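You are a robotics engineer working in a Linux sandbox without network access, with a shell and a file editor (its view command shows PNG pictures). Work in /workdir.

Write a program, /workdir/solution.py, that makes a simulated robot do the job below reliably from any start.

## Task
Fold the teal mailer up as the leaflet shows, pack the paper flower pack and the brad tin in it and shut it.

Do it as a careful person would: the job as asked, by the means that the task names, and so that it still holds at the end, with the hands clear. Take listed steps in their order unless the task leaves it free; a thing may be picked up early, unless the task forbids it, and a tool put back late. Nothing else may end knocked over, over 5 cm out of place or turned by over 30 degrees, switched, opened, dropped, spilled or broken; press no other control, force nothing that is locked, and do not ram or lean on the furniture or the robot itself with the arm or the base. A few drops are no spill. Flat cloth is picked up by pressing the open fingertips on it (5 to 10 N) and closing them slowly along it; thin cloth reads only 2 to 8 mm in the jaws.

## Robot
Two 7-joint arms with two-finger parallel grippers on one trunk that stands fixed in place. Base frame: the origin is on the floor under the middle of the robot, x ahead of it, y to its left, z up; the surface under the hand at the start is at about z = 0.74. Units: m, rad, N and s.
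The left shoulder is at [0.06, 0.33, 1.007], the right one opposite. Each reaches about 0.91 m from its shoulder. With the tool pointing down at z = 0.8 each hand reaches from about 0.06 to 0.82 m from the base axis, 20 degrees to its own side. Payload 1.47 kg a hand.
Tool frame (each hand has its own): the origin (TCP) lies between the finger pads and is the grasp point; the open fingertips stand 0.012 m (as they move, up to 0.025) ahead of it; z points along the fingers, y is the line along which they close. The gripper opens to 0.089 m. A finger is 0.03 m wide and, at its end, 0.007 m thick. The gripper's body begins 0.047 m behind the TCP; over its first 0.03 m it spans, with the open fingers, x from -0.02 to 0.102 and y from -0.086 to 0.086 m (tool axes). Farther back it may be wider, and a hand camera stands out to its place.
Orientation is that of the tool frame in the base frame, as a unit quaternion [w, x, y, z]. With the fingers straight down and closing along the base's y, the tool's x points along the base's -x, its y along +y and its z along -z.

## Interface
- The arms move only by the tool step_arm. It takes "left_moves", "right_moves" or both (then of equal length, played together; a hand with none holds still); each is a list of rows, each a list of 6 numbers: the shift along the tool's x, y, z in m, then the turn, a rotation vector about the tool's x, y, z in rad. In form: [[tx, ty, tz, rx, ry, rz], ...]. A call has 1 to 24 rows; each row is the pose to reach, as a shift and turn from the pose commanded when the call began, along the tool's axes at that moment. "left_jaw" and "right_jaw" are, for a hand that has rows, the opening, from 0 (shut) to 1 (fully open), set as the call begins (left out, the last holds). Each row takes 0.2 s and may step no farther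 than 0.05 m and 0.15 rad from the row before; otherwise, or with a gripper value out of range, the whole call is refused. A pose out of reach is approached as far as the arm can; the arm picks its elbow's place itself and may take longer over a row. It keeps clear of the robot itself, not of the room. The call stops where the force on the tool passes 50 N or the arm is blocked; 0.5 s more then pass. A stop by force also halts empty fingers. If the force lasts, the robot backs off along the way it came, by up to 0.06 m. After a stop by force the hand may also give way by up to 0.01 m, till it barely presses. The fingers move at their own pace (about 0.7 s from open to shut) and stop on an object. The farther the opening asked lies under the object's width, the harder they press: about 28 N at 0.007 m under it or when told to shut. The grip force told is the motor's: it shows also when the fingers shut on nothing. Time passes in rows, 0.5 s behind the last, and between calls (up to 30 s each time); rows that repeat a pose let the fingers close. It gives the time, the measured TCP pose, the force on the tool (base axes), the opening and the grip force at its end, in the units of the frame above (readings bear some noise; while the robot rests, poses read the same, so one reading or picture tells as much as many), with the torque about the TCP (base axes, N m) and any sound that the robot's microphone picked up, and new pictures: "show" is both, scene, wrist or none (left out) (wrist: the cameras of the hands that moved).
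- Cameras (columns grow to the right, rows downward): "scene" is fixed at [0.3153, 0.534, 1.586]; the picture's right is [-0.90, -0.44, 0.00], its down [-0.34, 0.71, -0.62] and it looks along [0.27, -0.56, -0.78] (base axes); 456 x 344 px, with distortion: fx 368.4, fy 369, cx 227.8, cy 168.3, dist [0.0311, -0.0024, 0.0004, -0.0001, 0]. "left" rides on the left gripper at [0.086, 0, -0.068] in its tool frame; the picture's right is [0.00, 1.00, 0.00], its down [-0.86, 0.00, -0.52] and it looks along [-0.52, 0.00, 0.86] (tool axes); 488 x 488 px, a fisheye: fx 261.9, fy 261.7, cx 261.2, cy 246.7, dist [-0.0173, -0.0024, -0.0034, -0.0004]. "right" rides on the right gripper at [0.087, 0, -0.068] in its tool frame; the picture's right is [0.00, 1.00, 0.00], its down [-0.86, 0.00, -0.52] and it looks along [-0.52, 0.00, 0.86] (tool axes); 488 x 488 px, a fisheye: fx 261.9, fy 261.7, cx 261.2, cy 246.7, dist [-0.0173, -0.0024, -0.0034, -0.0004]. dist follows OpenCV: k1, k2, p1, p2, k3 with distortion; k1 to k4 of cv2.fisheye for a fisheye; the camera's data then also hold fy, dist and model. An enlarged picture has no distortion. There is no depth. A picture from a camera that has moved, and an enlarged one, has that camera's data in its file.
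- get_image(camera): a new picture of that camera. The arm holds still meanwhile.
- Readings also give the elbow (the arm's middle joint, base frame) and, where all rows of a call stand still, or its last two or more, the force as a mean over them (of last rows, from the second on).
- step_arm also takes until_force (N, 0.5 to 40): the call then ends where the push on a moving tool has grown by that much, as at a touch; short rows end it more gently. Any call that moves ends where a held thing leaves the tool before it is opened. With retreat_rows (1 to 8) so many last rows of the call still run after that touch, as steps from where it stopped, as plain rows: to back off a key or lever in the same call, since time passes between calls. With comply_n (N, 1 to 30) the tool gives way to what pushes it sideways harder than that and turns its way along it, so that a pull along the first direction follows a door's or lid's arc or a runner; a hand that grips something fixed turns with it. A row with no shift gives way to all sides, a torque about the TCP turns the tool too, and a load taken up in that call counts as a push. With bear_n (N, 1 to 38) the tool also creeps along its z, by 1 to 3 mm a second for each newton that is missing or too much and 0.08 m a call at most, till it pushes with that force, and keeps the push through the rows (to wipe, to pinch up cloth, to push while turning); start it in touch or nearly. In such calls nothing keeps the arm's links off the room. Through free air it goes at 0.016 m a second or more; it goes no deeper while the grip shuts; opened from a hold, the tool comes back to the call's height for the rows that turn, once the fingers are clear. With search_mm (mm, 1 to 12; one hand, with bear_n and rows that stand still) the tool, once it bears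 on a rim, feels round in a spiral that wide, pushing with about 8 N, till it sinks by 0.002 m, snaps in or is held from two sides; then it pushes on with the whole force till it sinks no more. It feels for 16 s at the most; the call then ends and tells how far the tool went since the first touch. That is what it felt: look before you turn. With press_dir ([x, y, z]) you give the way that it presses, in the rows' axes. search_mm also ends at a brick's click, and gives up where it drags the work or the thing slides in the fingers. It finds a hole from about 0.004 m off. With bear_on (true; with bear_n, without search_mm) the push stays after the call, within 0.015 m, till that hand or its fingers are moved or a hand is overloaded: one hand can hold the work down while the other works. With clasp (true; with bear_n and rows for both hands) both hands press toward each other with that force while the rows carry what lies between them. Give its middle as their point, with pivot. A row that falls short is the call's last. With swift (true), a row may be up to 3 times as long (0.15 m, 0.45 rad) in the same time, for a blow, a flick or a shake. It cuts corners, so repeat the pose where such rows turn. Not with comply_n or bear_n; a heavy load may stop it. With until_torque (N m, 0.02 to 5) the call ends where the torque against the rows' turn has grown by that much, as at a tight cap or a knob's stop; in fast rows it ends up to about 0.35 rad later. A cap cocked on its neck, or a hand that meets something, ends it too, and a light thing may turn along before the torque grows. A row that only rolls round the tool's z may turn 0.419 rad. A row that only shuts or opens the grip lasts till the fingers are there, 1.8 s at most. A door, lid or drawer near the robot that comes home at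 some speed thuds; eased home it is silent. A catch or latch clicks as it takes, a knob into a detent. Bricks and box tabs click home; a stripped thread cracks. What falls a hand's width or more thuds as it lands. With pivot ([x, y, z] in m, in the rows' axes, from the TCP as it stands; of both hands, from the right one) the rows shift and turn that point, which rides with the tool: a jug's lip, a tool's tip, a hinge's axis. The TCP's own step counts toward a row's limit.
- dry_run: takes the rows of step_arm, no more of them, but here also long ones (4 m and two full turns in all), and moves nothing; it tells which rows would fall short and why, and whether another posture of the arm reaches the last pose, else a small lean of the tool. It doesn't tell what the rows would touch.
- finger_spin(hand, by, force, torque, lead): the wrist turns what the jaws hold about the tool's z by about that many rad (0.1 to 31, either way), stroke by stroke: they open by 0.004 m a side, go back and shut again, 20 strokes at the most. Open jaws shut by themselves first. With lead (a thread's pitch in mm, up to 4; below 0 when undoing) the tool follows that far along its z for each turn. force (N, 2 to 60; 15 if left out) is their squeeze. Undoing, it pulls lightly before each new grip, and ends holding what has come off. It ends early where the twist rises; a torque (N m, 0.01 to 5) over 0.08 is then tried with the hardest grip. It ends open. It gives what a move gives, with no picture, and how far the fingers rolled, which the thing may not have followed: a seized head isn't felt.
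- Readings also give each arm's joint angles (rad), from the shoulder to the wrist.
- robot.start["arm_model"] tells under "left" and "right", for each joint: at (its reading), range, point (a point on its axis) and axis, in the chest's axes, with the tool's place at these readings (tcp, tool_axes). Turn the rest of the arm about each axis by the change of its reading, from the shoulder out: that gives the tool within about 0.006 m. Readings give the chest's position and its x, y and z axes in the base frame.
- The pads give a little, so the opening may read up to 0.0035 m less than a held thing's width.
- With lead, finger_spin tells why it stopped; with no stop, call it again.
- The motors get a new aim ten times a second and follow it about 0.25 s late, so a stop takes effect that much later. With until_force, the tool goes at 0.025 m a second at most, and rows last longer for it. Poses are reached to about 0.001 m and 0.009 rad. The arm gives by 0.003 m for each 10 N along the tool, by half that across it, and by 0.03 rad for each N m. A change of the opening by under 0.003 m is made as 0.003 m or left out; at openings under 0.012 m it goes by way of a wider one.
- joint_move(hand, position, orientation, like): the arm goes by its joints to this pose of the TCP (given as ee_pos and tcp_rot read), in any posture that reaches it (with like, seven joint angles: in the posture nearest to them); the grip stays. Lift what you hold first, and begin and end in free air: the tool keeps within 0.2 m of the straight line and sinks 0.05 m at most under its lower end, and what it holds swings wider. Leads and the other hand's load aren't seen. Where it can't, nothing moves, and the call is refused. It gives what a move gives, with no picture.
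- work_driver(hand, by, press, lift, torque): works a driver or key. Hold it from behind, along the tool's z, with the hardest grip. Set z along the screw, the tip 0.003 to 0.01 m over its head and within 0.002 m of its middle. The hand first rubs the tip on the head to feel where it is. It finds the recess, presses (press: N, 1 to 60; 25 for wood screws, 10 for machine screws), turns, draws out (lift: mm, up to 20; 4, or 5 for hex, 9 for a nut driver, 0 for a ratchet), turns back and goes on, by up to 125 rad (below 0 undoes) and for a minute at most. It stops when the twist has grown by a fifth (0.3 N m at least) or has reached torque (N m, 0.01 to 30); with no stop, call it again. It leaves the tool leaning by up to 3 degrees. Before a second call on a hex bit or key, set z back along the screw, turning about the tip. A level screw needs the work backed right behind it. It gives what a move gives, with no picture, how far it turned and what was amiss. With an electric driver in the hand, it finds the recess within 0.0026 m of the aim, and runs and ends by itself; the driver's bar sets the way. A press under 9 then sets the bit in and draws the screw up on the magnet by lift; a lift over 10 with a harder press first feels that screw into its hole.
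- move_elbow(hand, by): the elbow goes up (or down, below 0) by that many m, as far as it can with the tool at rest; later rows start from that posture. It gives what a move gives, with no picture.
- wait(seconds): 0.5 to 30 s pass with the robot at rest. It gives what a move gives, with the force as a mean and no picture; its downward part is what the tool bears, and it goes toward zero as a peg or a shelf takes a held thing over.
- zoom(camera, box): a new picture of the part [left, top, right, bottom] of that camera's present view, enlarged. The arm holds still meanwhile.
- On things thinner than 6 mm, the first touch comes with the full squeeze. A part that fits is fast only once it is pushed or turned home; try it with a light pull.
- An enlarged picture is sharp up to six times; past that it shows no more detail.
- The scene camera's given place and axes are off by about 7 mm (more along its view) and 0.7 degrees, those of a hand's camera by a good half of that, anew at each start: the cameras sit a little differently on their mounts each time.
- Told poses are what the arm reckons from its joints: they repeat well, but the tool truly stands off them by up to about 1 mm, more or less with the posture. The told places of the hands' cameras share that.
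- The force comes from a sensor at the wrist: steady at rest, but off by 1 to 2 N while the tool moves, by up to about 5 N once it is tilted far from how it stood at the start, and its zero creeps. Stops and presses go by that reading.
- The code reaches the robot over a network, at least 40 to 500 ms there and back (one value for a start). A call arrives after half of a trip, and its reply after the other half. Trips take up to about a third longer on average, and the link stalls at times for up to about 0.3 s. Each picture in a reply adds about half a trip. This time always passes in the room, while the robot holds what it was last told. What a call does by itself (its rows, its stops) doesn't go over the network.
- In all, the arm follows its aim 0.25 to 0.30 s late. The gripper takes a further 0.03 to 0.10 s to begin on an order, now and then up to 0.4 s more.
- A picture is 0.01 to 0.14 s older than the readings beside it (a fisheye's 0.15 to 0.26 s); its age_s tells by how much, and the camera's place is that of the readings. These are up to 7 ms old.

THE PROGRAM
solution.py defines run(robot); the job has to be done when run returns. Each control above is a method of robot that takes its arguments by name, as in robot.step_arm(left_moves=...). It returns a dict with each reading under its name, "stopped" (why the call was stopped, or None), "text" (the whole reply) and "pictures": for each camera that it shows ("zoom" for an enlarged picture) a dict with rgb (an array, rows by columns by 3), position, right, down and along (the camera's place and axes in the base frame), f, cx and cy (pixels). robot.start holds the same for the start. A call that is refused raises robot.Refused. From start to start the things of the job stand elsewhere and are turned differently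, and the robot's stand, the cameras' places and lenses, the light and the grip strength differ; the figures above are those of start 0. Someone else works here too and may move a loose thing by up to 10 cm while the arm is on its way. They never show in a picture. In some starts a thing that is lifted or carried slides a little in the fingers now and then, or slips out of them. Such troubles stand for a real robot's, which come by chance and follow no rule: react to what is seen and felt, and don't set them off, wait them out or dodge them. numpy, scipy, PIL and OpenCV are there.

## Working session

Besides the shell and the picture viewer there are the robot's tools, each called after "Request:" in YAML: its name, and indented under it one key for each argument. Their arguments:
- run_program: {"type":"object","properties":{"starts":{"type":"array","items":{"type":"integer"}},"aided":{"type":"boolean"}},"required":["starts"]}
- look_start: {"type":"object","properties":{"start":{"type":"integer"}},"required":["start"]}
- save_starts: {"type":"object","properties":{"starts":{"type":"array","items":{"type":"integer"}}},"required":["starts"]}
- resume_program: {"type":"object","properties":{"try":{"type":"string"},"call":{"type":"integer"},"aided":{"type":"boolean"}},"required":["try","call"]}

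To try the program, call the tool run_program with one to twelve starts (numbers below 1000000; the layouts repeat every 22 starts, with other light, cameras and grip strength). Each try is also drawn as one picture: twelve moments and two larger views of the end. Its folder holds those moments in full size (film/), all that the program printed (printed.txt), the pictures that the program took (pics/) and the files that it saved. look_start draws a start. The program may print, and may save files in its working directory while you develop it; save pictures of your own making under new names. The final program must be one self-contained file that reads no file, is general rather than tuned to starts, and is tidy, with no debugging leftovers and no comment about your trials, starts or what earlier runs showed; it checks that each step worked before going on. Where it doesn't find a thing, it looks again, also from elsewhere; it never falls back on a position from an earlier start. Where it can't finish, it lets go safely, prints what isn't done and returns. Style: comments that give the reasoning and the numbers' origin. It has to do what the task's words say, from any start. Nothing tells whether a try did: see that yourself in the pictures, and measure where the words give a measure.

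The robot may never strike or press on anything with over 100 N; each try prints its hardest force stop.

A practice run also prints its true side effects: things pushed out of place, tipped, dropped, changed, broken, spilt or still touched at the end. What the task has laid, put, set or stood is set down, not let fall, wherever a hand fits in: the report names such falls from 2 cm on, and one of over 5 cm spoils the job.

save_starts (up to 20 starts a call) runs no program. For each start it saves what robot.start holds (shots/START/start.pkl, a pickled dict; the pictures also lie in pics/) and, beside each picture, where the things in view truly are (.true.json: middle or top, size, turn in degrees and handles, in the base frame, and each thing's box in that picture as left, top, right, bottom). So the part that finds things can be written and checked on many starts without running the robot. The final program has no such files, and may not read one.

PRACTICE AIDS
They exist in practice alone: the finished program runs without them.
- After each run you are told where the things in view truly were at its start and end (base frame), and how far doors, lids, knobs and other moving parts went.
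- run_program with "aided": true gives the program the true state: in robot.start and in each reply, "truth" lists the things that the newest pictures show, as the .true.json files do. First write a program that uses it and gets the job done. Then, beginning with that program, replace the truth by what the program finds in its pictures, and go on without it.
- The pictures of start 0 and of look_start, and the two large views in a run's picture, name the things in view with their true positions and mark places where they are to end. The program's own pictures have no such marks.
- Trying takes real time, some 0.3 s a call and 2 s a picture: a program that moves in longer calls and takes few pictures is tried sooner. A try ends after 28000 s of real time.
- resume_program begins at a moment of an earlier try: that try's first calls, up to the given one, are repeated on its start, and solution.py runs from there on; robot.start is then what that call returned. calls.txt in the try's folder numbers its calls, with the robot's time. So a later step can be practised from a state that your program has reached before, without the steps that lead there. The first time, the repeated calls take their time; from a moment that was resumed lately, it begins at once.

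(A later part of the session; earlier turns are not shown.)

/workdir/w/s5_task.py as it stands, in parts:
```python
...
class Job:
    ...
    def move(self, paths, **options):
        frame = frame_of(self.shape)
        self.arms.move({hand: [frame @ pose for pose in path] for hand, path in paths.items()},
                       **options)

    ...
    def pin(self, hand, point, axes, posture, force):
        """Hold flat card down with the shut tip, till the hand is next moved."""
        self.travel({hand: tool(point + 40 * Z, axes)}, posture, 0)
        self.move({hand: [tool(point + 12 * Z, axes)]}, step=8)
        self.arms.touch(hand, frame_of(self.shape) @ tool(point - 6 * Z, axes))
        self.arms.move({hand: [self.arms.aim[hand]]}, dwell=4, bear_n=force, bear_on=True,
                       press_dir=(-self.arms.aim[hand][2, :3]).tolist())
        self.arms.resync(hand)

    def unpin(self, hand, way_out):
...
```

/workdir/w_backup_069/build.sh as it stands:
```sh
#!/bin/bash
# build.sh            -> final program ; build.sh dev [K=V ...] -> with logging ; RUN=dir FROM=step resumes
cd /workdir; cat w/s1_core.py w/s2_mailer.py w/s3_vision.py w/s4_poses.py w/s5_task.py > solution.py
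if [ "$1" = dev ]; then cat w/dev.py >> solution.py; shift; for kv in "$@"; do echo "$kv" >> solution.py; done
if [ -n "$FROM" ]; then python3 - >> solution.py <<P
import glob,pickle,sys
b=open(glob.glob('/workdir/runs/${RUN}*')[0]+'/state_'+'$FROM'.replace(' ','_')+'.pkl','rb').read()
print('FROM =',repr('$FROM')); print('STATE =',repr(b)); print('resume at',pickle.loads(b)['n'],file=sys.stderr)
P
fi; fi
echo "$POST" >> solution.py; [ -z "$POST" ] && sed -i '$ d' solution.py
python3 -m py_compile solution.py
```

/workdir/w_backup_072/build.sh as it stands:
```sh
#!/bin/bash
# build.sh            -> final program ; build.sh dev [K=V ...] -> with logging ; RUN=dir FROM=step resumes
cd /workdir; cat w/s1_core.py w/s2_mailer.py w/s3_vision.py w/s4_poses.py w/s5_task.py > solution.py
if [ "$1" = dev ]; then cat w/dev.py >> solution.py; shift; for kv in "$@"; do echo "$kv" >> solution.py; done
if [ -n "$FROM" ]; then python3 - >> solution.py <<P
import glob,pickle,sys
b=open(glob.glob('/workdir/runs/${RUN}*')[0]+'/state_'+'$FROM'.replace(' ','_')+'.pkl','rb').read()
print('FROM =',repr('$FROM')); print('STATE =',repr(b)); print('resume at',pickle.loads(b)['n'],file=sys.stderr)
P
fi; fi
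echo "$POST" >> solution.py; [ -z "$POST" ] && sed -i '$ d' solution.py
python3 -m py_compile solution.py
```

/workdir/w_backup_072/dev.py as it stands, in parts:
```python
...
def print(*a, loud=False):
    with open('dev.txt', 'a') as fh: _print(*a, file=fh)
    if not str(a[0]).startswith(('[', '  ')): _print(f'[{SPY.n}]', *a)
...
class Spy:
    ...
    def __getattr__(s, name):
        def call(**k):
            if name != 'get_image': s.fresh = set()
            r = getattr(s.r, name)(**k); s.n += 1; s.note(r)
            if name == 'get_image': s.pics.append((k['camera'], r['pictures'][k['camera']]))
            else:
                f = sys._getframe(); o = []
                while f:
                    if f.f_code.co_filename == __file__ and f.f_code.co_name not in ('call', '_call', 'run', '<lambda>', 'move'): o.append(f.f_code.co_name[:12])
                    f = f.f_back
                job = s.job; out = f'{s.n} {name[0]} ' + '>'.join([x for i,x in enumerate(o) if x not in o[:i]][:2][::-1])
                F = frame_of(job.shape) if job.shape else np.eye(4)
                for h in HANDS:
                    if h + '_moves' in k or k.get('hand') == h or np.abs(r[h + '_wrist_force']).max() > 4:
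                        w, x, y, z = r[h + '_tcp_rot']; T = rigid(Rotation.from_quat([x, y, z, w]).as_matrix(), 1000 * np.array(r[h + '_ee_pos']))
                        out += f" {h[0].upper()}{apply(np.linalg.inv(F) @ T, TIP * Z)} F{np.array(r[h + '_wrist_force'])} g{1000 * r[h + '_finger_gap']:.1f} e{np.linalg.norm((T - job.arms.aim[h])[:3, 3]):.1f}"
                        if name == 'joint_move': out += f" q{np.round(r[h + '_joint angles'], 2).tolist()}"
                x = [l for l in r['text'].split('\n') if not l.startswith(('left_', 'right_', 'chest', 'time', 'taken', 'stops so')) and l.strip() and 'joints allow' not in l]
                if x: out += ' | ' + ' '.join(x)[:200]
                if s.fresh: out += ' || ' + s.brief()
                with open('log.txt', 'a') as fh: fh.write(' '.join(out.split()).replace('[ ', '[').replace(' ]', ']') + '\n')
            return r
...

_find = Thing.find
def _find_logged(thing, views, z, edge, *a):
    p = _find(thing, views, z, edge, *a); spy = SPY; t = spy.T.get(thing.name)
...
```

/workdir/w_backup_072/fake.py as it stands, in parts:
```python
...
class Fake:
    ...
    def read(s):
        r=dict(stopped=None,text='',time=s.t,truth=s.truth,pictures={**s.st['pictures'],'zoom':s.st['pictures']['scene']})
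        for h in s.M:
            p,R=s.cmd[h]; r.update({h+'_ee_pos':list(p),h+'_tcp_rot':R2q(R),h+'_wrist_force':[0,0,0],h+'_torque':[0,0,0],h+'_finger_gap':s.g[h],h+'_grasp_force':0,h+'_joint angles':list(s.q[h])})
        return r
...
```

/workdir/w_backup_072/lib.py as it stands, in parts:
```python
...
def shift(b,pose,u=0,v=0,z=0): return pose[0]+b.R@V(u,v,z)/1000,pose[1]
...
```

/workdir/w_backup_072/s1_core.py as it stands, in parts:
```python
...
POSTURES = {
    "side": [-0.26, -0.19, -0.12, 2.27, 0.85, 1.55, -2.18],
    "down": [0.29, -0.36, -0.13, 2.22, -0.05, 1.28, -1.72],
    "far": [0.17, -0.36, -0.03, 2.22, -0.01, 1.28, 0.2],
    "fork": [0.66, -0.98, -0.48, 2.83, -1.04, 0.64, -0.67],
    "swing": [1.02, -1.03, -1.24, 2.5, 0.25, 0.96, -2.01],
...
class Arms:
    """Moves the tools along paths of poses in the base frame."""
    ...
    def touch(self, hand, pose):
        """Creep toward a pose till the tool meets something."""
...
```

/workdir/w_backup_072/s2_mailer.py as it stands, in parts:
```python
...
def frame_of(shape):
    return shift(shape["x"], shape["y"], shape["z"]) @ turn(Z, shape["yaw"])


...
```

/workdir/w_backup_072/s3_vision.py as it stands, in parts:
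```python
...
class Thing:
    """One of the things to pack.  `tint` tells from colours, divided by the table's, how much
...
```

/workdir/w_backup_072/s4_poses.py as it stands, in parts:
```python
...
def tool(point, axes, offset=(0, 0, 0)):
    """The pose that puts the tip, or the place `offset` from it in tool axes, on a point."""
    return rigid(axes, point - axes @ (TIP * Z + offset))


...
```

```bash
cd /workdir; for d in runs/073_*; do grep -h -E '>pin |pin>touch' $d/log.txt | cut -c1-110 | tail -n 6 | sed -n '2,3p;5,6p'; echo; done | head -40; grep -l "passed its limit" runs/0[5-7]*/log.txt | while read f; do echo $f; grep "passed its limit" $f | cut -c1-100; done
```

```text
136 s pin>touch R[15.2 -45. 3.1] F[0.2 -0.3 1.1] g0.0 e6.3 | stopped in row 8 (right hand): the force on the t
137 s raise_front_>pin R[15.8 -44.3 2.] F[-7. -4.4 22.] g0.0 e1.3 || M(405,-2,-1,t0)
183 s pin>touch R[247.9 -34.8 6.] F[0. 0. 0.7] g0.0 e9.2 | stopped in row 7 (right hand): the force on the too
184 s raise_back_w>pin R[249.3 -34.2 5.6] F[-5. -1.8 11.5] g0.0 e1.5 || M(452,1,1,t0) FW=89

89 s pin>touch R[15.1 -44.5 3.3] F[0. -0.3 1.1] g0.0 e6.5 | stopped in row 8 (right hand): the force on the to
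90 s raise_front_>pin R[15.7 -44.1 2.2] F[-6.5 -5.1 21.7] g0.0 e1.2 || M(401,1,-2,t0)
136 s pin>touch R[247.9 -34.8 6.3] F[0.1 -0.3 0.5] g0.0 e9.5 | stopped in row 7 (right hand): the force on the
137 s raise_back_w>pin R[248.9 -34.6 5.6] F[-5.3 -2.9 12.1] g0.0 e1.1 || M(451,1,0,t0) FW=89

89 s pin>touch R[14.8 -45.1 3.1] F[0.2 0.3 0.2] g0.0 e6.3 | stopped in row 8 (right hand): the force on the to
90 s raise_front_>pin R[16. -44.3 1.9] F[-6.9 -4.3 21.9] g0.0 e1.8 || M(454,1,-1,t0)
136 s pin>touch R[247.9 -35.5 6.] F[0.2 0.1 0.4] g0.0 e9.3 | stopped in row 7 (right hand): the force on the t
137 s raise_back_w>pin R[249.1 -34.5 5.4] F[-5.6 -2.2 12.6] g0.0 e1.5 || M(452,1,0,t0) FW=89

70 s pin>touch R[15.1 -44.7 3.2] F[-0.3 0.3 1.] g0.0 e6.5 | stopped in row 8 (right hand): the force on the to
71 s raise_front_>pin R[16.5 -44.3 2.] F[-7.6 -3.7 22.9] g0.0 e1.9 || M(505,0,2,t0)
117 s pin>touch R[247.6 -35.1 5.8] F[-0.3 0.4 1.] g0.0 e9.1 | stopped in row 7 (right hand): the force on the 
118 s raise_back_w>pin R[249. -34.4 5.4] F[-5.2 -1.4 11.9] g0.0 e1.5 || M(451,0,0,t1) FW=90

100 s pin>touch R[15.4 -45.3 3.6] F[-0.7 -1.4 1.7] g0.0 e6.9 | stopped in row 9 (right hand): the force on the
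101 s raise_front_>pin R[16. -44.8 2.4] F[-7.7 -5.4 22.4] g0.0 e1.4 || M(455,1,-2,t0)
147 s pin>touch R[248.6 -35. 6.3] F[-0.4 -1. 1.2] g0.0 e9.6 | stopped in row 7 (right hand): the force on the 
148 s raise_back_w>pin R[249.6 -35. 5.9] F[-5.1 -3.6 12.4] g0.0 e1.0 || M(450,1,0,t0) FW=89

74 s pin>touch R[15.2 -45.2 3.4] F[-0.6 -0.4 1.7] g0.0 e6.6 | stopped in row 8 (right hand): the force on the 
75 s raise_front_>pin R[16.8 -44.2 2.1] F[-7.3 -4.3 22.4] g0.0 e2.2 || M(505,0,-2,t0)
121 s pin>touch R[248.3 -35.2 6.1] F[-0.2 0. 1.5] g0.0 e9.3 | stopped in row 7 (right hand): the force on the 
122 s raise_back_w>pin R[249.3 -35.1 5.7] F[-5.6 -2.3 12.8] g0.0 e1.0 || M(451,1,0,t1) FW=90

120 s pin>touch R[15.2 -45. 3.4] F[-0.2 -0.7 1.3] g0.0 e6.7 | stopped in row 8 (right hand): the force on the 
121 s raise_front_>pin R[16.5 -44. 2.4] F[-6.3 -4.7 21.5] g0.0 e1.8 || M(454,1,-1,t0)
167 s pin>touch R[248.3 -34.3 6.3] F[0.2 -0.2 0.9] g0.0 e9.5 | stopped in row 7 (right hand): the force on the
168 s raise_back_w>pin R[249.5 -33.8 6.] F[-5.6 -2.3 13.1] g0.0 e1.2 || M(450,1,0,t0) FW=90

100 s pin>touch R[15. -45. 3.3] F[0.1 -0.4 0.] g0.0 e6.6 | stopped in row 7 (right hand): the force on the too
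101 s raise_front_>pin R[17.3 -43.5 2.3] F[-7.1 -4.4 21.9] g0.0 e2.9 || M(507,2,-2,t0)
147 s pin>touch R[248.1 -34.7 5.9] F[-0.1 -0.2 0.3] g0.0 e9.2 | stopped in row 7 (right hand): the force on th
148 s raise_back_w>pin R[249.2 -34.5 5.5] F[-5. -2.4 11.9] g0.0 e1.0 || M(450,1,0,t0) FW=90

runs/052_start9/log.txt
144 j travel>_change_post L[-66.9 224. -12.5] F[-2.5 -0.3 4.7] g52.8 e31.0 q[1.2, 0.32, -0.48, 2.74,
runs/073_start1111/log.txt
119 s raise_front_>pin R[16.9 -43.8 3.1] F[-0.2 -0.9 2.8] g0.0 e1.9 | stopped in row 3 (right hand):
```

```bash
cd /workdir; python3 - <<'P'
p='w/s5_task.py'; s=open(p).read()
old='''        self.arms.touch(hand, frame_of(self.shape) @ tool(point - 6 * Z, axes))
        self.arms.move({hand: [self.arms.aim[hand]]}, dwell=4, bear_n=force, bear_on=True,
'''
new='''        self.arms.touch(hand, frame_of(self.shape) @ tool(point - 6 * Z, axes))
        # The arm gives by 0.3 for each N.  Most of that is taken up first, or bear_n overshoots.
        self.arms.move({hand: [shift(z=-0.2 * force) @ self.arms.aim[hand]]}, step=2)
        self.arms.move({hand: [self.arms.aim[hand]]}, dwell=4, bear_n=force, bear_on=True,
'''
assert old in s
s=s.replace(old,new)
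open(p,'w').write(s)
p='w/dev.py'; s=open(p).read()
old='''                        if name == 'joint_move': out += f" q{np.round(r[h + '_joint angles'], 2).tolist()}"
'''
new=old+'''                        with open('q.txt', 'a') as fh: fh.write(f"{s.n} {h} {POST_NOW.get(h)} {'>'.join(o[::-1])} " + ' '.join(f'{v:.2f}' for v in list(r[h + '_joint angles']) + list(r[h + '_elbow'])) + '\\n')
'''
assert old in s
s=s.replace(old,new)
s=s.replace('''_find = Thing.find
''','''POST_NOW = {}
_cp = Arms._change_posture
def _cp_logged(a, hand, goal):
    POST_NOW[hand] = '-'; _cp(a, hand, goal); POST_NOW[hand] = ([k for k, v in POSTURES.items() if np.allclose(v, goal)] + ['?'])[0]
Arms._change_posture = _cp_logged
_find = Thing.find
''')
open(p,'w').write(s)
P
w/build.sh dev
```

```text
(no output)
```

Request:
run_program:
  starts: [707,2005,2006,2007]
  aided: true

```text
start 707: the program ran to its end; ended at 935 s after 500 calls; force stops 0; side effects: none; picture: runs/076_start707/film.png
truly, at the start (base frame, m): teal mailer middle [0.556, -0.163, 0.741], turned -101.0 degrees; paper flower pack middle [0.634, 0.274, 0.749], turned -11.0 degrees; teal mailer inside top [0.56, -0.164, 0.743], turned -101.0 degrees; brad tin middle [0.655, -0.373, 0.749], turned 40.0 degrees; teal mailer right front ear middle [0.454, -0.254, 0.741], turned to -0.0 degrees (shut 90.0, open 0.0); teal mailer front wall middle [0.474, -0.148, 0.741], turned to 0.0 degrees (shut 90.0, open 0.0); teal mailer right outer wall middle [0.533, -0.28, 0.741], turned to -0.0 degrees (shut 90.0, open 0.0); teal mailer left front ear middle [0.495, -0.041, 0.741], turned to -0.0 degrees (shut 90.0, open 0.0); teal mailer right wall top middle [0.527, -0.314, 0.741], turned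 to 0.0 degrees (shut 90.0, open 0.0); teal mailer right inner wall middle [0.521, -0.346, 0.741], turned to 0.0 degrees (shut 90.0, open 0.0); teal mailer left inner wall middle [0.591, 0.019, 0.741], turned to 0.0 degrees (shut 90.0, open 0.0); teal mailer left wall top middle [0.585, -0.013, 0.741], turned to 0.0 degrees (shut 90.0, open 0.0); teal mailer left outer wall middle [0.578, -0.046, 0.741], turned to -0.0 degrees (shut 90.0, open 0.0); teal mailer right back ear middle [0.617, -0.285, 0.741], turned to 0.0 degrees (shut 90.0, open 0.0); teal mailer back wall middle [0.639, -0.179, 0.741], turned to -0.0 degrees (shut 90.0, open 0.0)
truly, at the end (base frame, m): teal mailer left wall top middle [0.504, 0.089, 0.802], turned to 90.9 degrees (shut 90.0, open 0.0); teal mailer right wall top middle [0.508, -0.081, 0.803], turned to 88.1 degrees (shut 90.0, open 0.0); teal mailer left outer wall middle [0.504, 0.093, 0.772], turned to 89.5 degrees (shut 90.0, open 0.0); teal mailer left lid wing middle [0.504, 0.082, 0.779], turned to 88.9 degrees (shut 90.0, open 0.0); teal mailer left inner wall middle [0.504, 0.086, 0.772], turned to 88.4 degrees (shut 90.0, open 0.0); teal mailer right outer wall middle [0.508, -0.084, 0.772], turned to 89.5 degrees (shut 90.0, open 0.0); teal mailer right lid wing middle [0.508, -0.073, 0.779], turned to 88.9 degrees (shut 90.0, open 0.0); teal mailer right inner wall middle [0.507, -0.077, 0.773], turned to 91.2 degrees (shut 90.0, open 0.0); teal mailer lid middle [0.506, 0.004, 0.802], turned to 89.6 degrees (shut 90.0, open 0.0); teal mailer back wall middle [0.559, 0.005, 0.772], turned to 91.3 degrees (shut 90.0, open 0.0); teal mailer front wall middle [0.452, 0.003, 0.772], turned to 89.1 degrees (shut 90.0, open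 0.0)
truly, parts that move: teal mailer right front ear turns from 90 (shut) to 0 (open) degrees: -0 at the start, -0 to 172 on the way, 89.5 at the end; teal mailer front wall turns from 90 (shut) to 0 (open) degrees: 0 at the start, -0.1 to 94.4 on the way, 89.1 at the end; teal mailer right outer wall turns from 90 (shut) to 0 (open) degrees: -0 at the start, -0 to 90.4 on the way, 89.5 at the end; teal mailer left front ear turns from 90 (shut) to 0 (open) degrees: -0 at the start, -0 to 172 on the way, 89.5 at the end; teal mailer right wall top turns from 90 (shut) to 0 (open) degrees: 0 at the start, 0 to 98.6 on the way, 88.1 at the end; teal mailer right inner wall turns from 90 (shut) to 0 (open) degrees: 0 at the start, 0 to 109.9 on the way, 91.2 at the end; teal mailer left inner wall turns from 90 (shut) to 0 (open) degrees: 0 at the start, 0 to 109.9 on the way, 88.4 at the end; teal mailer left wall top turns from 90 (shut) to 0 (open) degrees: 0 at the start, 0 to 99.1 on the way, 90.9 at the end
[500] ALL DONE 500

start 2005: the program ran to its end; ended at 1126 s after 530 calls; force stops 0; side effects: none; picture: runs/076_start2005/film.png
truly, at the start (base frame, m): teal mailer middle [0.556, -0.163, 0.741], turned -101.0 degrees; paper flower pack middle [0.634, 0.274, 0.749], turned -11.0 degrees; teal mailer inside top [0.56, -0.164, 0.743], turned -101.0 degrees; brad tin middle [0.655, -0.373, 0.749], turned 40.0 degrees; teal mailer right front ear middle [0.454, -0.254, 0.741], turned to -0.0 degrees (shut 90.0, open 0.0); teal mailer front wall middle [0.474, -0.148, 0.741], turned to 0.0 degrees (shut 90.0, open 0.0); teal mailer right outer wall middle [0.533, -0.28, 0.741], turned to -0.0 degrees (shut 90.0, open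 0.0); teal mailer right wall top middle [0.527, -0.314, 0.741], turned to 0.0 degrees (shut 90.0, open 0.0); teal mailer left front ear middle [0.495, -0.041, 0.741], turned to -0.0 degrees (shut 90.0, open 0.0); teal mailer right inner wall middle [0.521, -0.346, 0.741], turned to 0.0 degrees (shut 90.0, open 0.0); teal mailer left inner wall middle [0.591, 0.019, 0.741], turned to 0.0 degrees (shut 90.0, open 0.0); teal mailer left wall top middle [0.585, -0.013, 0.741], turned to 0.0 degrees (shut 90.0, open 0.0); teal mailer right back ear middle [0.617, -0.285, 0.741], turned to 0.0 degrees (shut 90.0, open 0.0); teal mailer left outer wall middle [0.578, -0.046, 0.741], turned to -0.0 degrees (shut 90.0, open 0.0); teal mailer back wall middle [0.639, -0.179, 0.741], turned to -0.0 degrees (shut 90.0, open 0.0)
truly, at the end (base frame, m): teal mailer left wall top middle [0.507, 0.087, 0.803], turned to 89.9 degrees (shut 90.0, open 0.0); teal mailer right wall top middle [0.508, -0.083, 0.803], turned to 86.7 degrees (shut 90.0, open 0.0); teal mailer left outer wall middle [0.507, 0.09, 0.772], turned to 89.5 degrees (shut 90.0, open 0.0); teal mailer right outer wall middle [0.508, -0.087, 0.772], turned to 89.6 degrees (shut 90.0, open 0.0); teal mailer left lid wing middle [0.508, 0.079, 0.779], turned to 89.0 degrees (shut 90.0, open 0.0); teal mailer left inner wall middle [0.507, 0.083, 0.773], turned to 89.5 degrees (shut 90.0, open 0.0); teal mailer right lid wing middle [0.509, -0.076, 0.779], turned to 88.9 degrees (shut 90.0, open 0.0); teal mailer right inner wall middle [0.508, -0.08, 0.773], turned to 92.7 degrees (shut 90.0, open 0.0); teal mailer lid middle [0.508, 0.002, 0.801], turned to 90.5 degrees (shut 90.0, open 0.0); teal mailer back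 wall middle [0.56, 0.002, 0.772], turned to 91.2 degrees (shut 90.0, open 0.0); teal mailer front wall middle [0.454, 0.001, 0.772], turned to 89.1 degrees (shut 90.0, open 0.0)
truly, parts that move: teal mailer right front ear turns from 90 (shut) to 0 (open) degrees: -0 at the start, -0 to 172 on the way, 89.5 at the end; teal mailer front wall turns from 90 (shut) to 0 (open) degrees: 0 at the start, -0.1 to 95.6 on the way, 89.1 at the end; teal mailer right outer wall turns from 90 (shut) to 0 (open) degrees: -0 at the start, -0 to 90.4 on the way, 89.6 at the end; teal mailer right wall top turns from 90 (shut) to 0 (open) degrees: 0 at the start, 0 to 98.3 on the way, 86.7 at the end; teal mailer left front ear turns from 90 (shut) to 0 (open) degrees: -0 at the start, -0 to 172 on the way, 89.5 at the end; teal mailer right inner wall turns from 90 (shut) to 0 (open) degrees: 0 at the start, 0 to 110 on the way, 92.7 at the end; teal mailer left inner wall turns from 90 (shut) to 0 (open) degrees: 0 at the start, 0 to 109.2 on the way, 89.5 at the end; teal mailer left wall top turns from 90 (shut) to 0 (open) degrees: 0 at the start, 0 to 99 on the way, 89.9 at the end
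[530] ALL DONE 530

start 2006: the program ran to its end; ended at 918 s after 504 calls; force stops 0; side effects: none; picture: runs/076_start2006/film.png
truly, at the start (base frame, m): teal mailer middle [0.553, -0.062, 0.741], turned -104.0 degrees; paper flower pack middle [0.612, 0.23, 0.749], turned 126.0 degrees; teal mailer inside top [0.557, -0.063, 0.743], turned -104.0 degrees; brad tin middle [0.639, -0.376, 0.749], turned -65.0 degrees; teal mailer left front ear middle [0.499, 0.063, 0.741], turned to -0.0 degrees (shut 90.0, open 0.0); teal mailer left wall top middle [0.59, 0.086, 0.741], turned to 0.0 degrees (shut 90.0, open 0.0); teal mailer left outer wall middle [0.582, 0.054, 0.741], turned to -0.0 degrees (shut 90.0, open 0.0); teal mailer left inner wall middle [0.599, 0.119, 0.741], turned to 0.0 degrees (shut 90.0, open 0.0); teal mailer front wall middle [0.472, -0.041, 0.741], turned to 0.0 degrees (shut 90.0, open 0.0); teal mailer right front ear middle [0.446, -0.147, 0.741], turned to -0.0 degrees (shut 90.0, open 0.0); teal mailer right inner wall middle [0.508, -0.242, 0.741], turned to 0.0 degrees (shut 90.0, open 0.0); teal mailer right wall top middle [0.516, -0.21, 0.741], turned to 0.0 degrees (shut 90.0, open 0.0); teal mailer right outer wall middle [0.524, -0.177, 0.741], turned to -0.0 degrees (shut 90.0, open 0.0); teal mailer left back ear middle [0.66, 0.023, 0.741], turned to 0.0 degrees (shut 90.0, open 0.0); teal mailer right back ear middle [0.607, -0.187, 0.741], turned to 0.0 degrees (shut 90.0, open 0.0); teal mailer back wall middle [0.635, -0.082, 0.741], turned to -0.0 degrees (shut 90.0, open 0.0)
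truly, at the end (base frame, m): teal mailer left wall top middle [0.506, 0.088, 0.803], turned to 90.0 degrees (shut 90.0, open 0.0); teal mailer right wall top middle [0.509, -0.083, 0.803], turned to 88.1 degrees (shut 90.0, open 0.0); teal mailer left outer wall middle [0.506, 0.091, 0.772], turned to 89.5 degrees (shut 90.0, open 0.0); teal mailer left lid wing middle [0.506, 0.08, 0.779], turned to 88.9 degrees (shut 90.0, open 0.0); teal mailer right outer wall middle [0.509, -0.086, 0.772], turned to 89.5 degrees (shut 90.0, open 0.0); teal mailer left inner wall middle [0.506, 0.084, 0.773], turned to 89.3 degrees (shut 90.0, open 0.0); teal mailer right lid wing middle [0.509, -0.075, 0.779], turned to 88.9 degrees (shut 90.0, open 0.0); teal mailer right inner wall middle [0.509, -0.079, 0.773], turned to 91.3 degrees (shut 90.0, open 0.0); teal mailer lid middle [0.507, 0.002, 0.801], turned to 89.9 degrees (shut 90.0, open 0.0); teal mailer back wall middle [0.56, 0.003, 0.772], turned to 91.3 degrees (shut 90.0, open 0.0); teal mailer front wall middle [0.453, 0.001, 0.772], turned to 89.1 degrees (shut 90.0, open 0.0)
truly, parts that move: teal mailer left front ear turns from 90 (shut) to 0 (open) degrees: -0 at the start, -0.2 to 172 on the way, 89.5 at the end; teal mailer left wall top turns from 90 (shut) to 0 (open) degrees: 0 at the start, 0 to 99.1 on the way, 90 at the end; teal mailer left outer wall turns from 90 (shut) to 0 (open) degrees: -0 at the start, -1.2 to 90.4 on the way, 89.5 at the end; teal mailer left inner wall turns from 90 (shut) to 0 (open) degrees: 0 at the start, 0 to 108.5 on the way, 89.3 at the end; teal mailer front wall turns from 90 (shut) to 0 (open) degrees: 0 at the start, 0 to 93.8 on the way, 89.1 at the end; teal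 mailer right front ear turns from 90 (shut) to 0 (open) degrees: -0 at the start, -0 to 172 on the way, 89.5 at the end; teal mailer right inner wall turns from 90 (shut) to 0 (open) degrees: 0 at the start, 0 to 109.3 on the way, 91.3 at the end; teal mailer right wall top turns from 90 (shut) to 0 (open) degrees: 0 at the start, 0 to 97.9 on the way, 88.1 at the end
[504] ALL DONE 504

start 2007: the program ran to its end; ended at 1039 s after 548 calls; force stops 0; side effects: none; picture: runs/076_start2007/film.png
truly, at the start (base frame, m): teal mailer middle [0.485, 0.025, 0.741], turned -62.0 degrees; paper flower pack middle [0.522, 0.246, 0.749], turned 61.0 degrees; teal mailer inside top [0.488, 0.027, 0.743], turned -62.0 degrees; brad tin middle [0.56, -0.325, 0.749], turned -125.0 degrees; teal mailer left wall top middle [0.414, 0.16, 0.741], turned to 0.0 degrees (shut 90.0, open 0.0); teal mailer left outer wall middle [0.429, 0.13, 0.741], turned to -0.0 degrees (shut 90.0, open 0.0); teal mailer left inner wall middle [0.398, 0.19, 0.741], turned to 0.0 degrees (shut 90.0, open 0.0); teal mailer left back ear middle [0.507, 0.159, 0.741], turned to 0.0 degrees (shut 90.0, open 0.0); teal mailer right front ear middle [0.462, -0.109, 0.741], turned to -0.0 degrees (shut 90.0, open 0.0); teal mailer left front ear middle [0.361, 0.082, 0.741], turned to -0.0 degrees (shut 90.0, open 0.0); teal mailer right wall top middle [0.556, -0.11, 0.741], turned to 0.0 degrees (shut 90.0, open 0.0); teal mailer right inner wall middle [0.572, -0.14, 0.741], turned to 0.0 degrees (shut 90.0, open 0.0); teal mailer right outer wall middle [0.54, -0.08, 0.741], turned to -0.0 degrees (shut 90.0, open 0.0); teal mailer left lid wing middle [0.586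, 0.191, 0.741], turned to 0.0 degrees (shut 90.0, open 0.0); teal mailer back wall middle [0.559, 0.064, 0.741], turned to -0.0 degrees (shut 90.0, open 0.0); teal mailer front wall middle [0.411, -0.014, 0.741], turned to 0.0 degrees (shut 90.0, open 0.0)
truly, at the end (base frame, m): teal mailer left wall top middle [0.492, 0.088, 0.802], turned to 91.7 degrees (shut 90.0, open 0.0); teal mailer right wall top middle [0.493, -0.083, 0.803], turned to 87.8 degrees (shut 90.0, open 0.0); teal mailer left outer wall middle [0.492, 0.091, 0.772], turned to 89.6 degrees (shut 90.0, open 0.0); teal mailer left lid wing middle [0.493, 0.08, 0.779], turned to 88.9 degrees (shut 90.0, open 0.0); teal mailer right outer wall middle [0.493, -0.086, 0.772], turned to 89.5 degrees (shut 90.0, open 0.0); teal mailer left inner wall middle [0.492, 0.084, 0.772], turned to 87.6 degrees (shut 90.0, open 0.0); teal mailer right lid wing middle [0.494, -0.075, 0.779], turned to 88.9 degrees (shut 90.0, open 0.0); teal mailer right inner wall middle [0.493, -0.079, 0.773], turned to 91.5 degrees (shut 90.0, open 0.0); teal mailer lid middle [0.493, 0.003, 0.802], turned to 89.8 degrees (shut 90.0, open 0.0); teal mailer back wall middle [0.546, 0.003, 0.772], turned to 91.2 degrees (shut 90.0, open 0.0); teal mailer tuck flap middle [0.442, 0.002, 0.774], turned to 89.8 degrees (shut 90.0, open 0.0); teal mailer front wall middle [0.439, 0.002, 0.772], turned to 89.1 degrees (shut 90.0, open 0.0); mailer leaflet middle [0.9, -0.1, 0.873], turned -86.0 degrees
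truly, parts that move: teal mailer left wall top turns from 90 (shut) to 0 (open) degrees: 0 at the start, 0 to 99.2 on the way, 91.7 at the end; teal mailer left outer wall turns from 90 (shut) to 0 (open) degrees: -0 at the start, -1.1 to 90.4 on the way, 89.6 at the end; teal mailer left inner wall turns from 90 (shut) to 0 (open) degrees: 0 at the start, 0 to 109.7 on the way, 87.6 at the end; teal mailer left back ear turns from 90 (shut) to 0 (open) degrees: 0 at the start, -0.2 to 172 on the way, 89.5 at the end; teal mailer right front ear turns from 90 (shut) to 0 (open) degrees: -0 at the start, -0 to 172 on the way, 89.5 at the end; teal mailer left front ear turns from 90 (shut) to 0 (open) degrees: -0 at the start, -0 to 172 on the way, 89.5 at the end; teal mailer right wall top turns from 90 (shut) to 0 (open) degrees: 0 at the start, 0 to 98.2 on the way, 87.8 at the end; teal mailer right inner wall turns from 90 (shut) to 0 (open) degrees: 0 at the start, 0 to 109.7 on the way, 91.5 at the end
[421] brad tin packed: stopped in row 9 (right hand): the held thing left the tool; the commanded pose is now the measured one
[548] ALL DONE 548
```

```bash
cd /workdir; cat > w/qstat.py <<'P'
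import glob,sys,collections,numpy as np
RG=np.array([[-3.05433, 3.05433], [-2.02458, 2.05949], [-3.05433, 3.05433], [-0.05236, 3.15905], [-3.05433, 3.05433], [-1.65806, 3.10669], [-3.05433, 3.05433]])
np.set_printoptions(precision=2,suppress=True,linewidth=200)
S=collections.defaultdict(list)
for pat in sys.argv[1:]:
  for f in glob.glob(f'/workdir/runs/{pat}*/q.txt'):
    for l in open(f):
        w=l.split()
        if w[2] in('-','None'): continue
        top=[x for x in w[3].split('>') if x not in('pack','survey')][0]
        S[(w[2],top,w[1][0])].append(list(map(float,w[4:14])))
for k in sorted(S):
    Q=np.array(S[k]); q=Q[:,:7]; m=np.minimum(q-RG[:,0],RG[:,1]-q).min(0)
    print(f'{k[0]:6}{k[1]:13}{k[2]} n{len(Q):3} margin {m.min():.2f}(j{m.argmin()+1}) |q6|min {np.abs(q[:,5]).min():.2f} q1 {q[:,0].min():.2f}..{q[:,0].max():.2f} q2 {q[:,1].min():.2f}..{q[:,1].max():.2f} q7 {q[:,6].min():.2f}..{q[:,6].max():.2f} ely {np.abs(Q[:,8]).max():.2f}')
P
python3 w/qstat.py 076; grep -h ' vise ' runs/076_start707/q.txt | grep -v park | awk '{n=split($4,a,">"); $4=a[n-1]">"a[n]; print}' | head -50
```

```text
down  crease_flap  r n  4 margin 0.14(j7) |q6|min 1.10 q1 0.36..0.37 q2 -0.51..-0.50 q7 -2.91..-2.89 ely 0.37
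down  fold_side    l n 31 margin 0.17(j7) |q6|min 0.14 q1 0.07..0.57 q2 0.10..0.35 q7 -2.88..-2.38 ely 0.30
down  fold_side    r n100 margin 0.11(j7) |q6|min 0.15 q1 0.08..0.63 q2 -0.60..0.71 q7 -2.94..-2.37 ely 0.40
down  let_go       r n  2 margin 0.68(j7) |q6|min 0.36 q1 0.12..0.12 q2 0.07..0.27 q7 -2.37..-2.35 ely 0.32
down  look         l n 12 margin 0.10(j7) |q6|min 1.08 q1 0.21..0.39 q2 -0.53..-0.49 q7 -2.95..-2.87 ely 0.38
down  look         r n  9 margin 0.09(j7) |q6|min 1.08 q1 0.18..0.37 q2 -0.52..-0.47 q7 -2.96..-2.37 ely 0.38
down  packed       l n  8 margin 0.17(j7) |q6|min 1.02 q1 0.38..0.53 q2 -0.51..0.02 q7 -2.88..-2.56 ely 0.38
down  packed       r n 10 margin 0.14(j7) |q6|min 1.05 q1 0.36..0.56 q2 -0.52..0.13 q7 -2.91..-2.46 ely 0.38
down  pick         l n 24 margin 1.12(j7) |q6|min 0.57 q1 0.21..0.24 q2 0.31..0.59 q7 -1.93..-1.86 ely 0.30
down  pick         r n 32 margin 0.15(j7) |q6|min 0.50 q1 0.05..0.37 q2 -0.51..0.63 q7 -2.90..-1.90 ely 0.37
down  push_to_slot l n 12 margin 0.78(j7) |q6|min 0.49 q1 0.39..0.50 q2 0.30..0.48 q7 -2.27..-2.15 ely 0.26
down  put_in       l n 28 margin 0.54(j7) |q6|min 0.30 q1 0.05..0.49 q2 0.16..0.47 q7 -2.51..-2.19 ely 0.32
down  put_in       r n 29 margin 0.50(j7) |q6|min 0.29 q1 0.11..0.52 q2 0.17..0.47 q7 -2.55..-2.20 ely 0.32
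down  raise_front_ l n 50 margin 0.86(j4) |q6|min 0.50 q1 -0.03..0.32 q2 -0.41..0.76 q7 -2.05..-0.12 ely 0.34
down  raise_front_ r n 12 margin 0.88(j4) |q6|min 0.49 q1 0.19..0.26 q2 -0.41..0.48 q7 -1.90..-1.79 ely 0.35
down  views_from   l n  8 margin 0.04(j7) |q6|min 1.56 q1 0.29..0.40 q2 -0.14..0.29 q7 -3.01..-2.89 ely 0.34
down  views_from   r n  8 margin 0.04(j7) |q6|min 1.56 q1 0.31..0.38 q2 -0.14..0.28 q7 -3.01..-2.89 ely 0.34
far   look         r n 12 margin 0.91(j4) |q6|min 1.26 q1 0.00..0.10 q2 -0.38..-0.36 q7 -0.11..1.68 ely 0.34
far   raise_back_w r n 40 margin 1.07(j2) |q6|min 0.90 q1 0.06..0.34 q2 0.13..0.99 q7 1.40..1.79 ely 0.33
far   raise_front_ l n 54 margin 0.69(j4) |q6|min 0.46 q1 0.06..0.46 q2 -0.36..0.60 q7 0.11..0.87 ely 0.35
far   raise_front_ r n142 margin 0.38(j4) |q6|min 0.34 q1 0.07..0.48 q2 -0.36..0.54 q7 -0.09..0.61 ely 0.36
far   shut_lid     r n 12 margin 0.68(j7) |q6|min 0.78 q1 0.36..0.40 q2 0.27..0.40 q7 2.30..2.37 ely 0.27
flap  crease_flap  r n 24 margin 0.63(j4) |q6|min 1.03 q1 -0.10..0.02 q2 -0.02..0.32 q7 -0.40..0.90 ely 0.34
flap  look         r n  4 margin 0.59(j4) |q6|min 1.49 q1 -0.35..-0.33 q2 -0.30..-0.29 q7 -0.12..-0.11 ely 0.33
fork  look         l n  4 margin 0.63(j4) |q6|min 0.93 q1 0.45..0.52 q2 -0.66..-0.65 q7 -1.21..-1.16 ely 0.41
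fork  raise_front_ l n 60 margin 0.39(j4) |q6|min 0.32 q1 0.24..0.71 q2 -0.19..0.32 q7 -0.89..1.17 ely 0.32
roll  fold_side    l n 60 margin 0.25(j6) |q6|min 0.83 q1 -0.35..0.84 q2 0.58..0.99 q7 -1.18..0.24 ely 0.42
roll  fold_side    r n 60 margin 0.26(j6) |q6|min 0.83 q1 -0.42..0.84 q2 0.58..0.99 q7 -1.18..0.28 ely 0.43
roll  look         l n  4 margin 0.04(j5) |q6|min 1.32 q1 0.71..0.74 q2 0.19..0.20 q7 0.00..0.01 ely 0.29
roll  look         r n  4 margin 0.04(j5) |q6|min 1.32 q1 0.71..0.77 q2 0.20..0.20 q7 -0.01..0.01 ely 0.29
side  crease_flap  l n  4 margin 0.80(j7) |q6|min 1.61 q1 -0.28..-0.25 q2 -0.14..-0.14 q7 -2.25..-2.25 ely 0.34
side  fold_ears    l n 40 margin 0.33(j7) |q6|min 0.61 q1 -0.32..0.10 q2 -0.14..0.72 q7 -2.72..-2.25 ely 0.36
side  fold_ears    r n 40 margin 0.33(j7) |q6|min 0.60 q1 -0.26..0.10 q2 -0.15..0.72 q7 -2.72..-2.24 ely 0.35
side  fold_side    l n  8 margin 0.80(j7) |q6|min 1.61 q1 -0.27..-0.19 q2 -0.15..-0.14 q7 -2.25..-2.25 ely 0.34
side  fold_side    r n 24 margin 0.70(j7) |q6|min 1.38 q1 -0.31..-0.14 q2 -0.15..0.18 q7 -2.35..-2.25 ely 0.35
side  look         l n 54 margin 0.70(j7) |q6|min 1.38 q1 -0.30..-0.09 q2 -0.20..0.18 q7 -2.35..-2.18 ely 0.35
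side  look         r n 57 margin 0.70(j7) |q6|min 1.38 q1 -0.29..-0.09 q2 -0.20..0.18 q7 -2.35..-1.82 ely 0.35
side  packed       l n  4 margin 0.80(j7) |q6|min 1.61 q1 -0.27..-0.25 q2 -0.15..-0.14 q7 -2.25..-2.25 ely 0.34
side  packed       r n  5 margin 0.80(j7) |q6|min 1.61 q1 -0.26..-0.25 q2 -0.15..-0.14 q7 -2.25..-2.25 ely 0.34
side  pick         l n  4 margin 0.80(j7) |q6|min 1.61 q1 -0.26..-0.25 q2 -0.14..-0.14 q7 -2.25..-2.25 ely 0.34
side  pick         r n  4 margin 0.80(j7) |q6|min 1.61 q1 -0.26..-0.26 q2 -0.15..-0.14 q7 -2.25..-2.25 ely 0.34
side  raise_back_w l n  4 margin 0.80(j7) |q6|min 1.61 q1 -0.26..-0.26 q2 -0.15..-0.14 q7 -2.25..-2.24 ely 0.34
side  raise_back_w r n  4 margin 0.80(j7) |q6|min 1.61 q1 -0.24..-0.20 q2 -0.15..-0.14 q7 -2.25..-2.24 ely 0.34
side  raise_front_ l n 24 margin 0.70(j7) |q6|min 1.38 q1 -0.27..-0.11 q2 -0.15..0.18 q7 -2.35..-2.24 ely 0.35
side  raise_front_ r n 24 margin 0.70(j7) |q6|min 1.38 q1 -0.27..-0.12 q2 -0.15..0.18 q7 -2.35..-2.25 ely 0.35
side  shut_lid     r n  4 margin 0.80(j7) |q6|min 1.62 q1 -0.32..-0.31 q2 -0.14..-0.14 q7 -2.25..-2.25 ely 0.34
side  tuck_flap    l n  4 margin 0.80(j7) |q6|min 1.62 q1 -0.27..-0.26 q2 -0.14..-0.14 q7 -2.25..-2.25 ely 0.34
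side  tuck_flap    r n 21 margin 0.80(j7) |q6|min 1.11 q1 -0.24..0.12 q2 -0.15..0.82 q7 -2.25..-1.41 ely 0.34
side  views_from   l n  4 margin 0.70(j7) |q6|min 1.38 q1 -0.15..-0.14 q2 0.18..0.18 q7 -2.35..-2.34 ely 0.35
side  views_from   r n  4 margin 0.70(j7) |q6|min 1.38 q1 -0.16..-0.15 q2 0.18..0.18 q7 -2.35..-2.34 ely 0.35
swing look         l n  4 margin 0.67(j4) |q6|min 0.98 q1 0.99..1.01 q2 -0.96..-0.96 q7 -2.04..-2.04 ely 0.55
swing raise_back_w l n 67 margin 0.22(j4) |q6|min 0.00 q1 1.41..2.82 q2 -1.55..-0.94 q7 -2.65..-0.56 ely 0.61
vise  fold_ears    l n 41 margin 0.05(j5) |q6|min 0.02 q1 0.25..0.58 q2 -0.09..0.61 q7 -1.66..-1.20 ely 0.31
vise  fold_ears    r n 40 margin 0.07(j5) |q6|min 0.02 q1 0.25..0.64 q2 -0.08..0.61 q7 -1.66..-1.23 ely 0.31
vise  fold_side    l n 48 margin 0.21(j5) |q6|min 0.02 q1 0.01..0.64 q2 -0.08..0.62 q7 -1.86..-1.37 ely 0.34
vise  look         l n  4 margin 0.32(j5) |q6|min 0.97 q1 0.03..0.22 q2 -0.14..-0.13 q7 -2.00..-1.95 ely 0.35
vise  look         r n  4 margin 0.30(j5) |q6|min 0.98 q1 0.01..0.26 q2 -0.14..-0.12 q7 -2.01..-1.93 ely 0.35
wing  crease_flap  l n 20 margin 1.06(j4) |q6|min 0.70 q1 -0.65..-0.52 q2 0.13..0.35 q7 -1.56..-1.43 ely 0.36
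wing  look         l n  8 margin 0.35(j4) |q6|min 0.58 q1 -0.81..0.49 q2 -0.88..-0.45 q7 -2.02..-0.87 ely 0.43
wing  tuck_flap    l n 79 margin 0.20(j7) |q6|min 0.24 q1 -0.63..0.41 q2 -0.40..0.40 q7 -1.58..2.85 ely 0.36
wing  tuck_flap    r n 32 margin 0.18(j7) |q6|min 0.32 q1 -0.61..0.47 q2 -0.93..0.38 q7 -1.56..2.87 ely 0.39
149 right vise travel>travel 0.33 -0.05 0.21 2.47 -2.67 -0.12 -1.58 0.09 -0.31 1.30
150 right vise grip_front_w>pinch 0.28 0.25 0.28 2.34 -2.68 0.05 -1.59 0.17 -0.28 1.28
151 right vise pinch>set_jaws 0.28 0.25 0.28 2.34 -2.68 0.05 -1.59 0.17 -0.28 1.28
152 right vise fold_ears>grip_front_w 0.40 0.60 -0.02 1.75 -2.65 -0.72 -1.54 0.25 -0.25 1.22
153 right vise fold_ears>carry 0.41 0.60 -0.02 1.74 -2.65 -0.72 -1.53 0.25 -0.25 1.22
164 right vise release_fron>carry 0.41 0.61 -0.02 1.74 -2.64 -0.72 -1.53 0.25 -0.25 1.22
165 right vise fold_ears>release_fron 0.35 0.33 0.13 2.17 -2.60 -0.21 -1.66 0.19 -0.27 1.27
166 right vise unpinch>set_jaws 0.35 0.33 0.13 2.17 -2.61 -0.21 -1.66 0.19 -0.27 1.27
167 right vise release_fron>unpinch 0.46 0.12 0.00 2.24 -2.69 -0.35 -1.55 0.14 -0.29 1.29
190 left vise travel>travel 0.58 -0.04 -0.06 2.46 -2.67 -0.13 -1.59 0.10 0.31 1.30
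191 left vise grip_front_w>pinch 0.54 0.25 0.08 2.31 -3.00 0.03 -1.20 0.16 0.26 1.28
192 left vise pinch>set_jaws 0.54 0.25 0.08 2.31 -3.00 0.02 -1.20 0.16 0.26 1.28
193 left vise fold_ears>grip_front_w 0.30 0.61 0.12 1.73 -2.75 -0.70 -1.46 0.26 0.26 1.22
194 left vise fold_ears>carry 0.30 0.61 0.12 1.73 -2.75 -0.70 -1.46 0.26 0.26 1.22
205 left vise release_fron>carry 0.31 0.61 0.12 1.73 -2.75 -0.70 -1.46 0.26 0.26 1.22
206 left vise fold_ears>release_fron 0.27 0.34 0.23 2.16 -2.72 -0.20 -1.55 0.20 0.28 1.27
207 left vise unpinch>set_jaws 0.27 0.34 0.24 2.16 -2.72 -0.20 -1.55 0.20 0.28 1.27
208 left vise release_fron>unpinch 0.25 0.12 0.22 2.24 -2.72 -0.34 -1.54 0.14 0.30 1.29
231 left vise travel>travel 0.30 -0.04 0.23 2.45 -2.69 -0.14 -1.55 0.09 0.31 1.30
232 left vise grip_front_w>pinch 0.33 0.25 0.24 2.32 -2.77 0.03 -1.49 0.17 0.28 1.28
233 left vise pinch>set_jaws 0.33 0.25 0.24 2.32 -2.77 0.03 -1.49 0.17 0.28 1.28
234 left vise square_walls>grip_front_w 0.37 0.61 0.03 1.73 -2.68 -0.72 -1.51 0.26 0.25 1.22
235 left vise square_walls>carry 0.37 0.60 0.03 1.74 -2.67 -0.71 -1.52 0.26 0.25 1.22
238 left vise square_walls>travel 0.37 0.60 0.03 1.74 -2.67 -0.71 -1.52 0.26 0.25 1.22
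245 left vise fold_side>square_walls 0.37 0.60 0.03 1.74 -2.67 -0.71 -1.52 0.26 0.25 1.22
248 left vise unpinch>set_jaws 0.37 0.61 0.03 1.74 -2.67 -0.71 -1.52 0.26 0.25 1.22
249 left vise square_walls>unpinch 0.35 0.46 -0.01 1.74 -2.71 -0.87 -1.49 0.23 0.27 1.25
```

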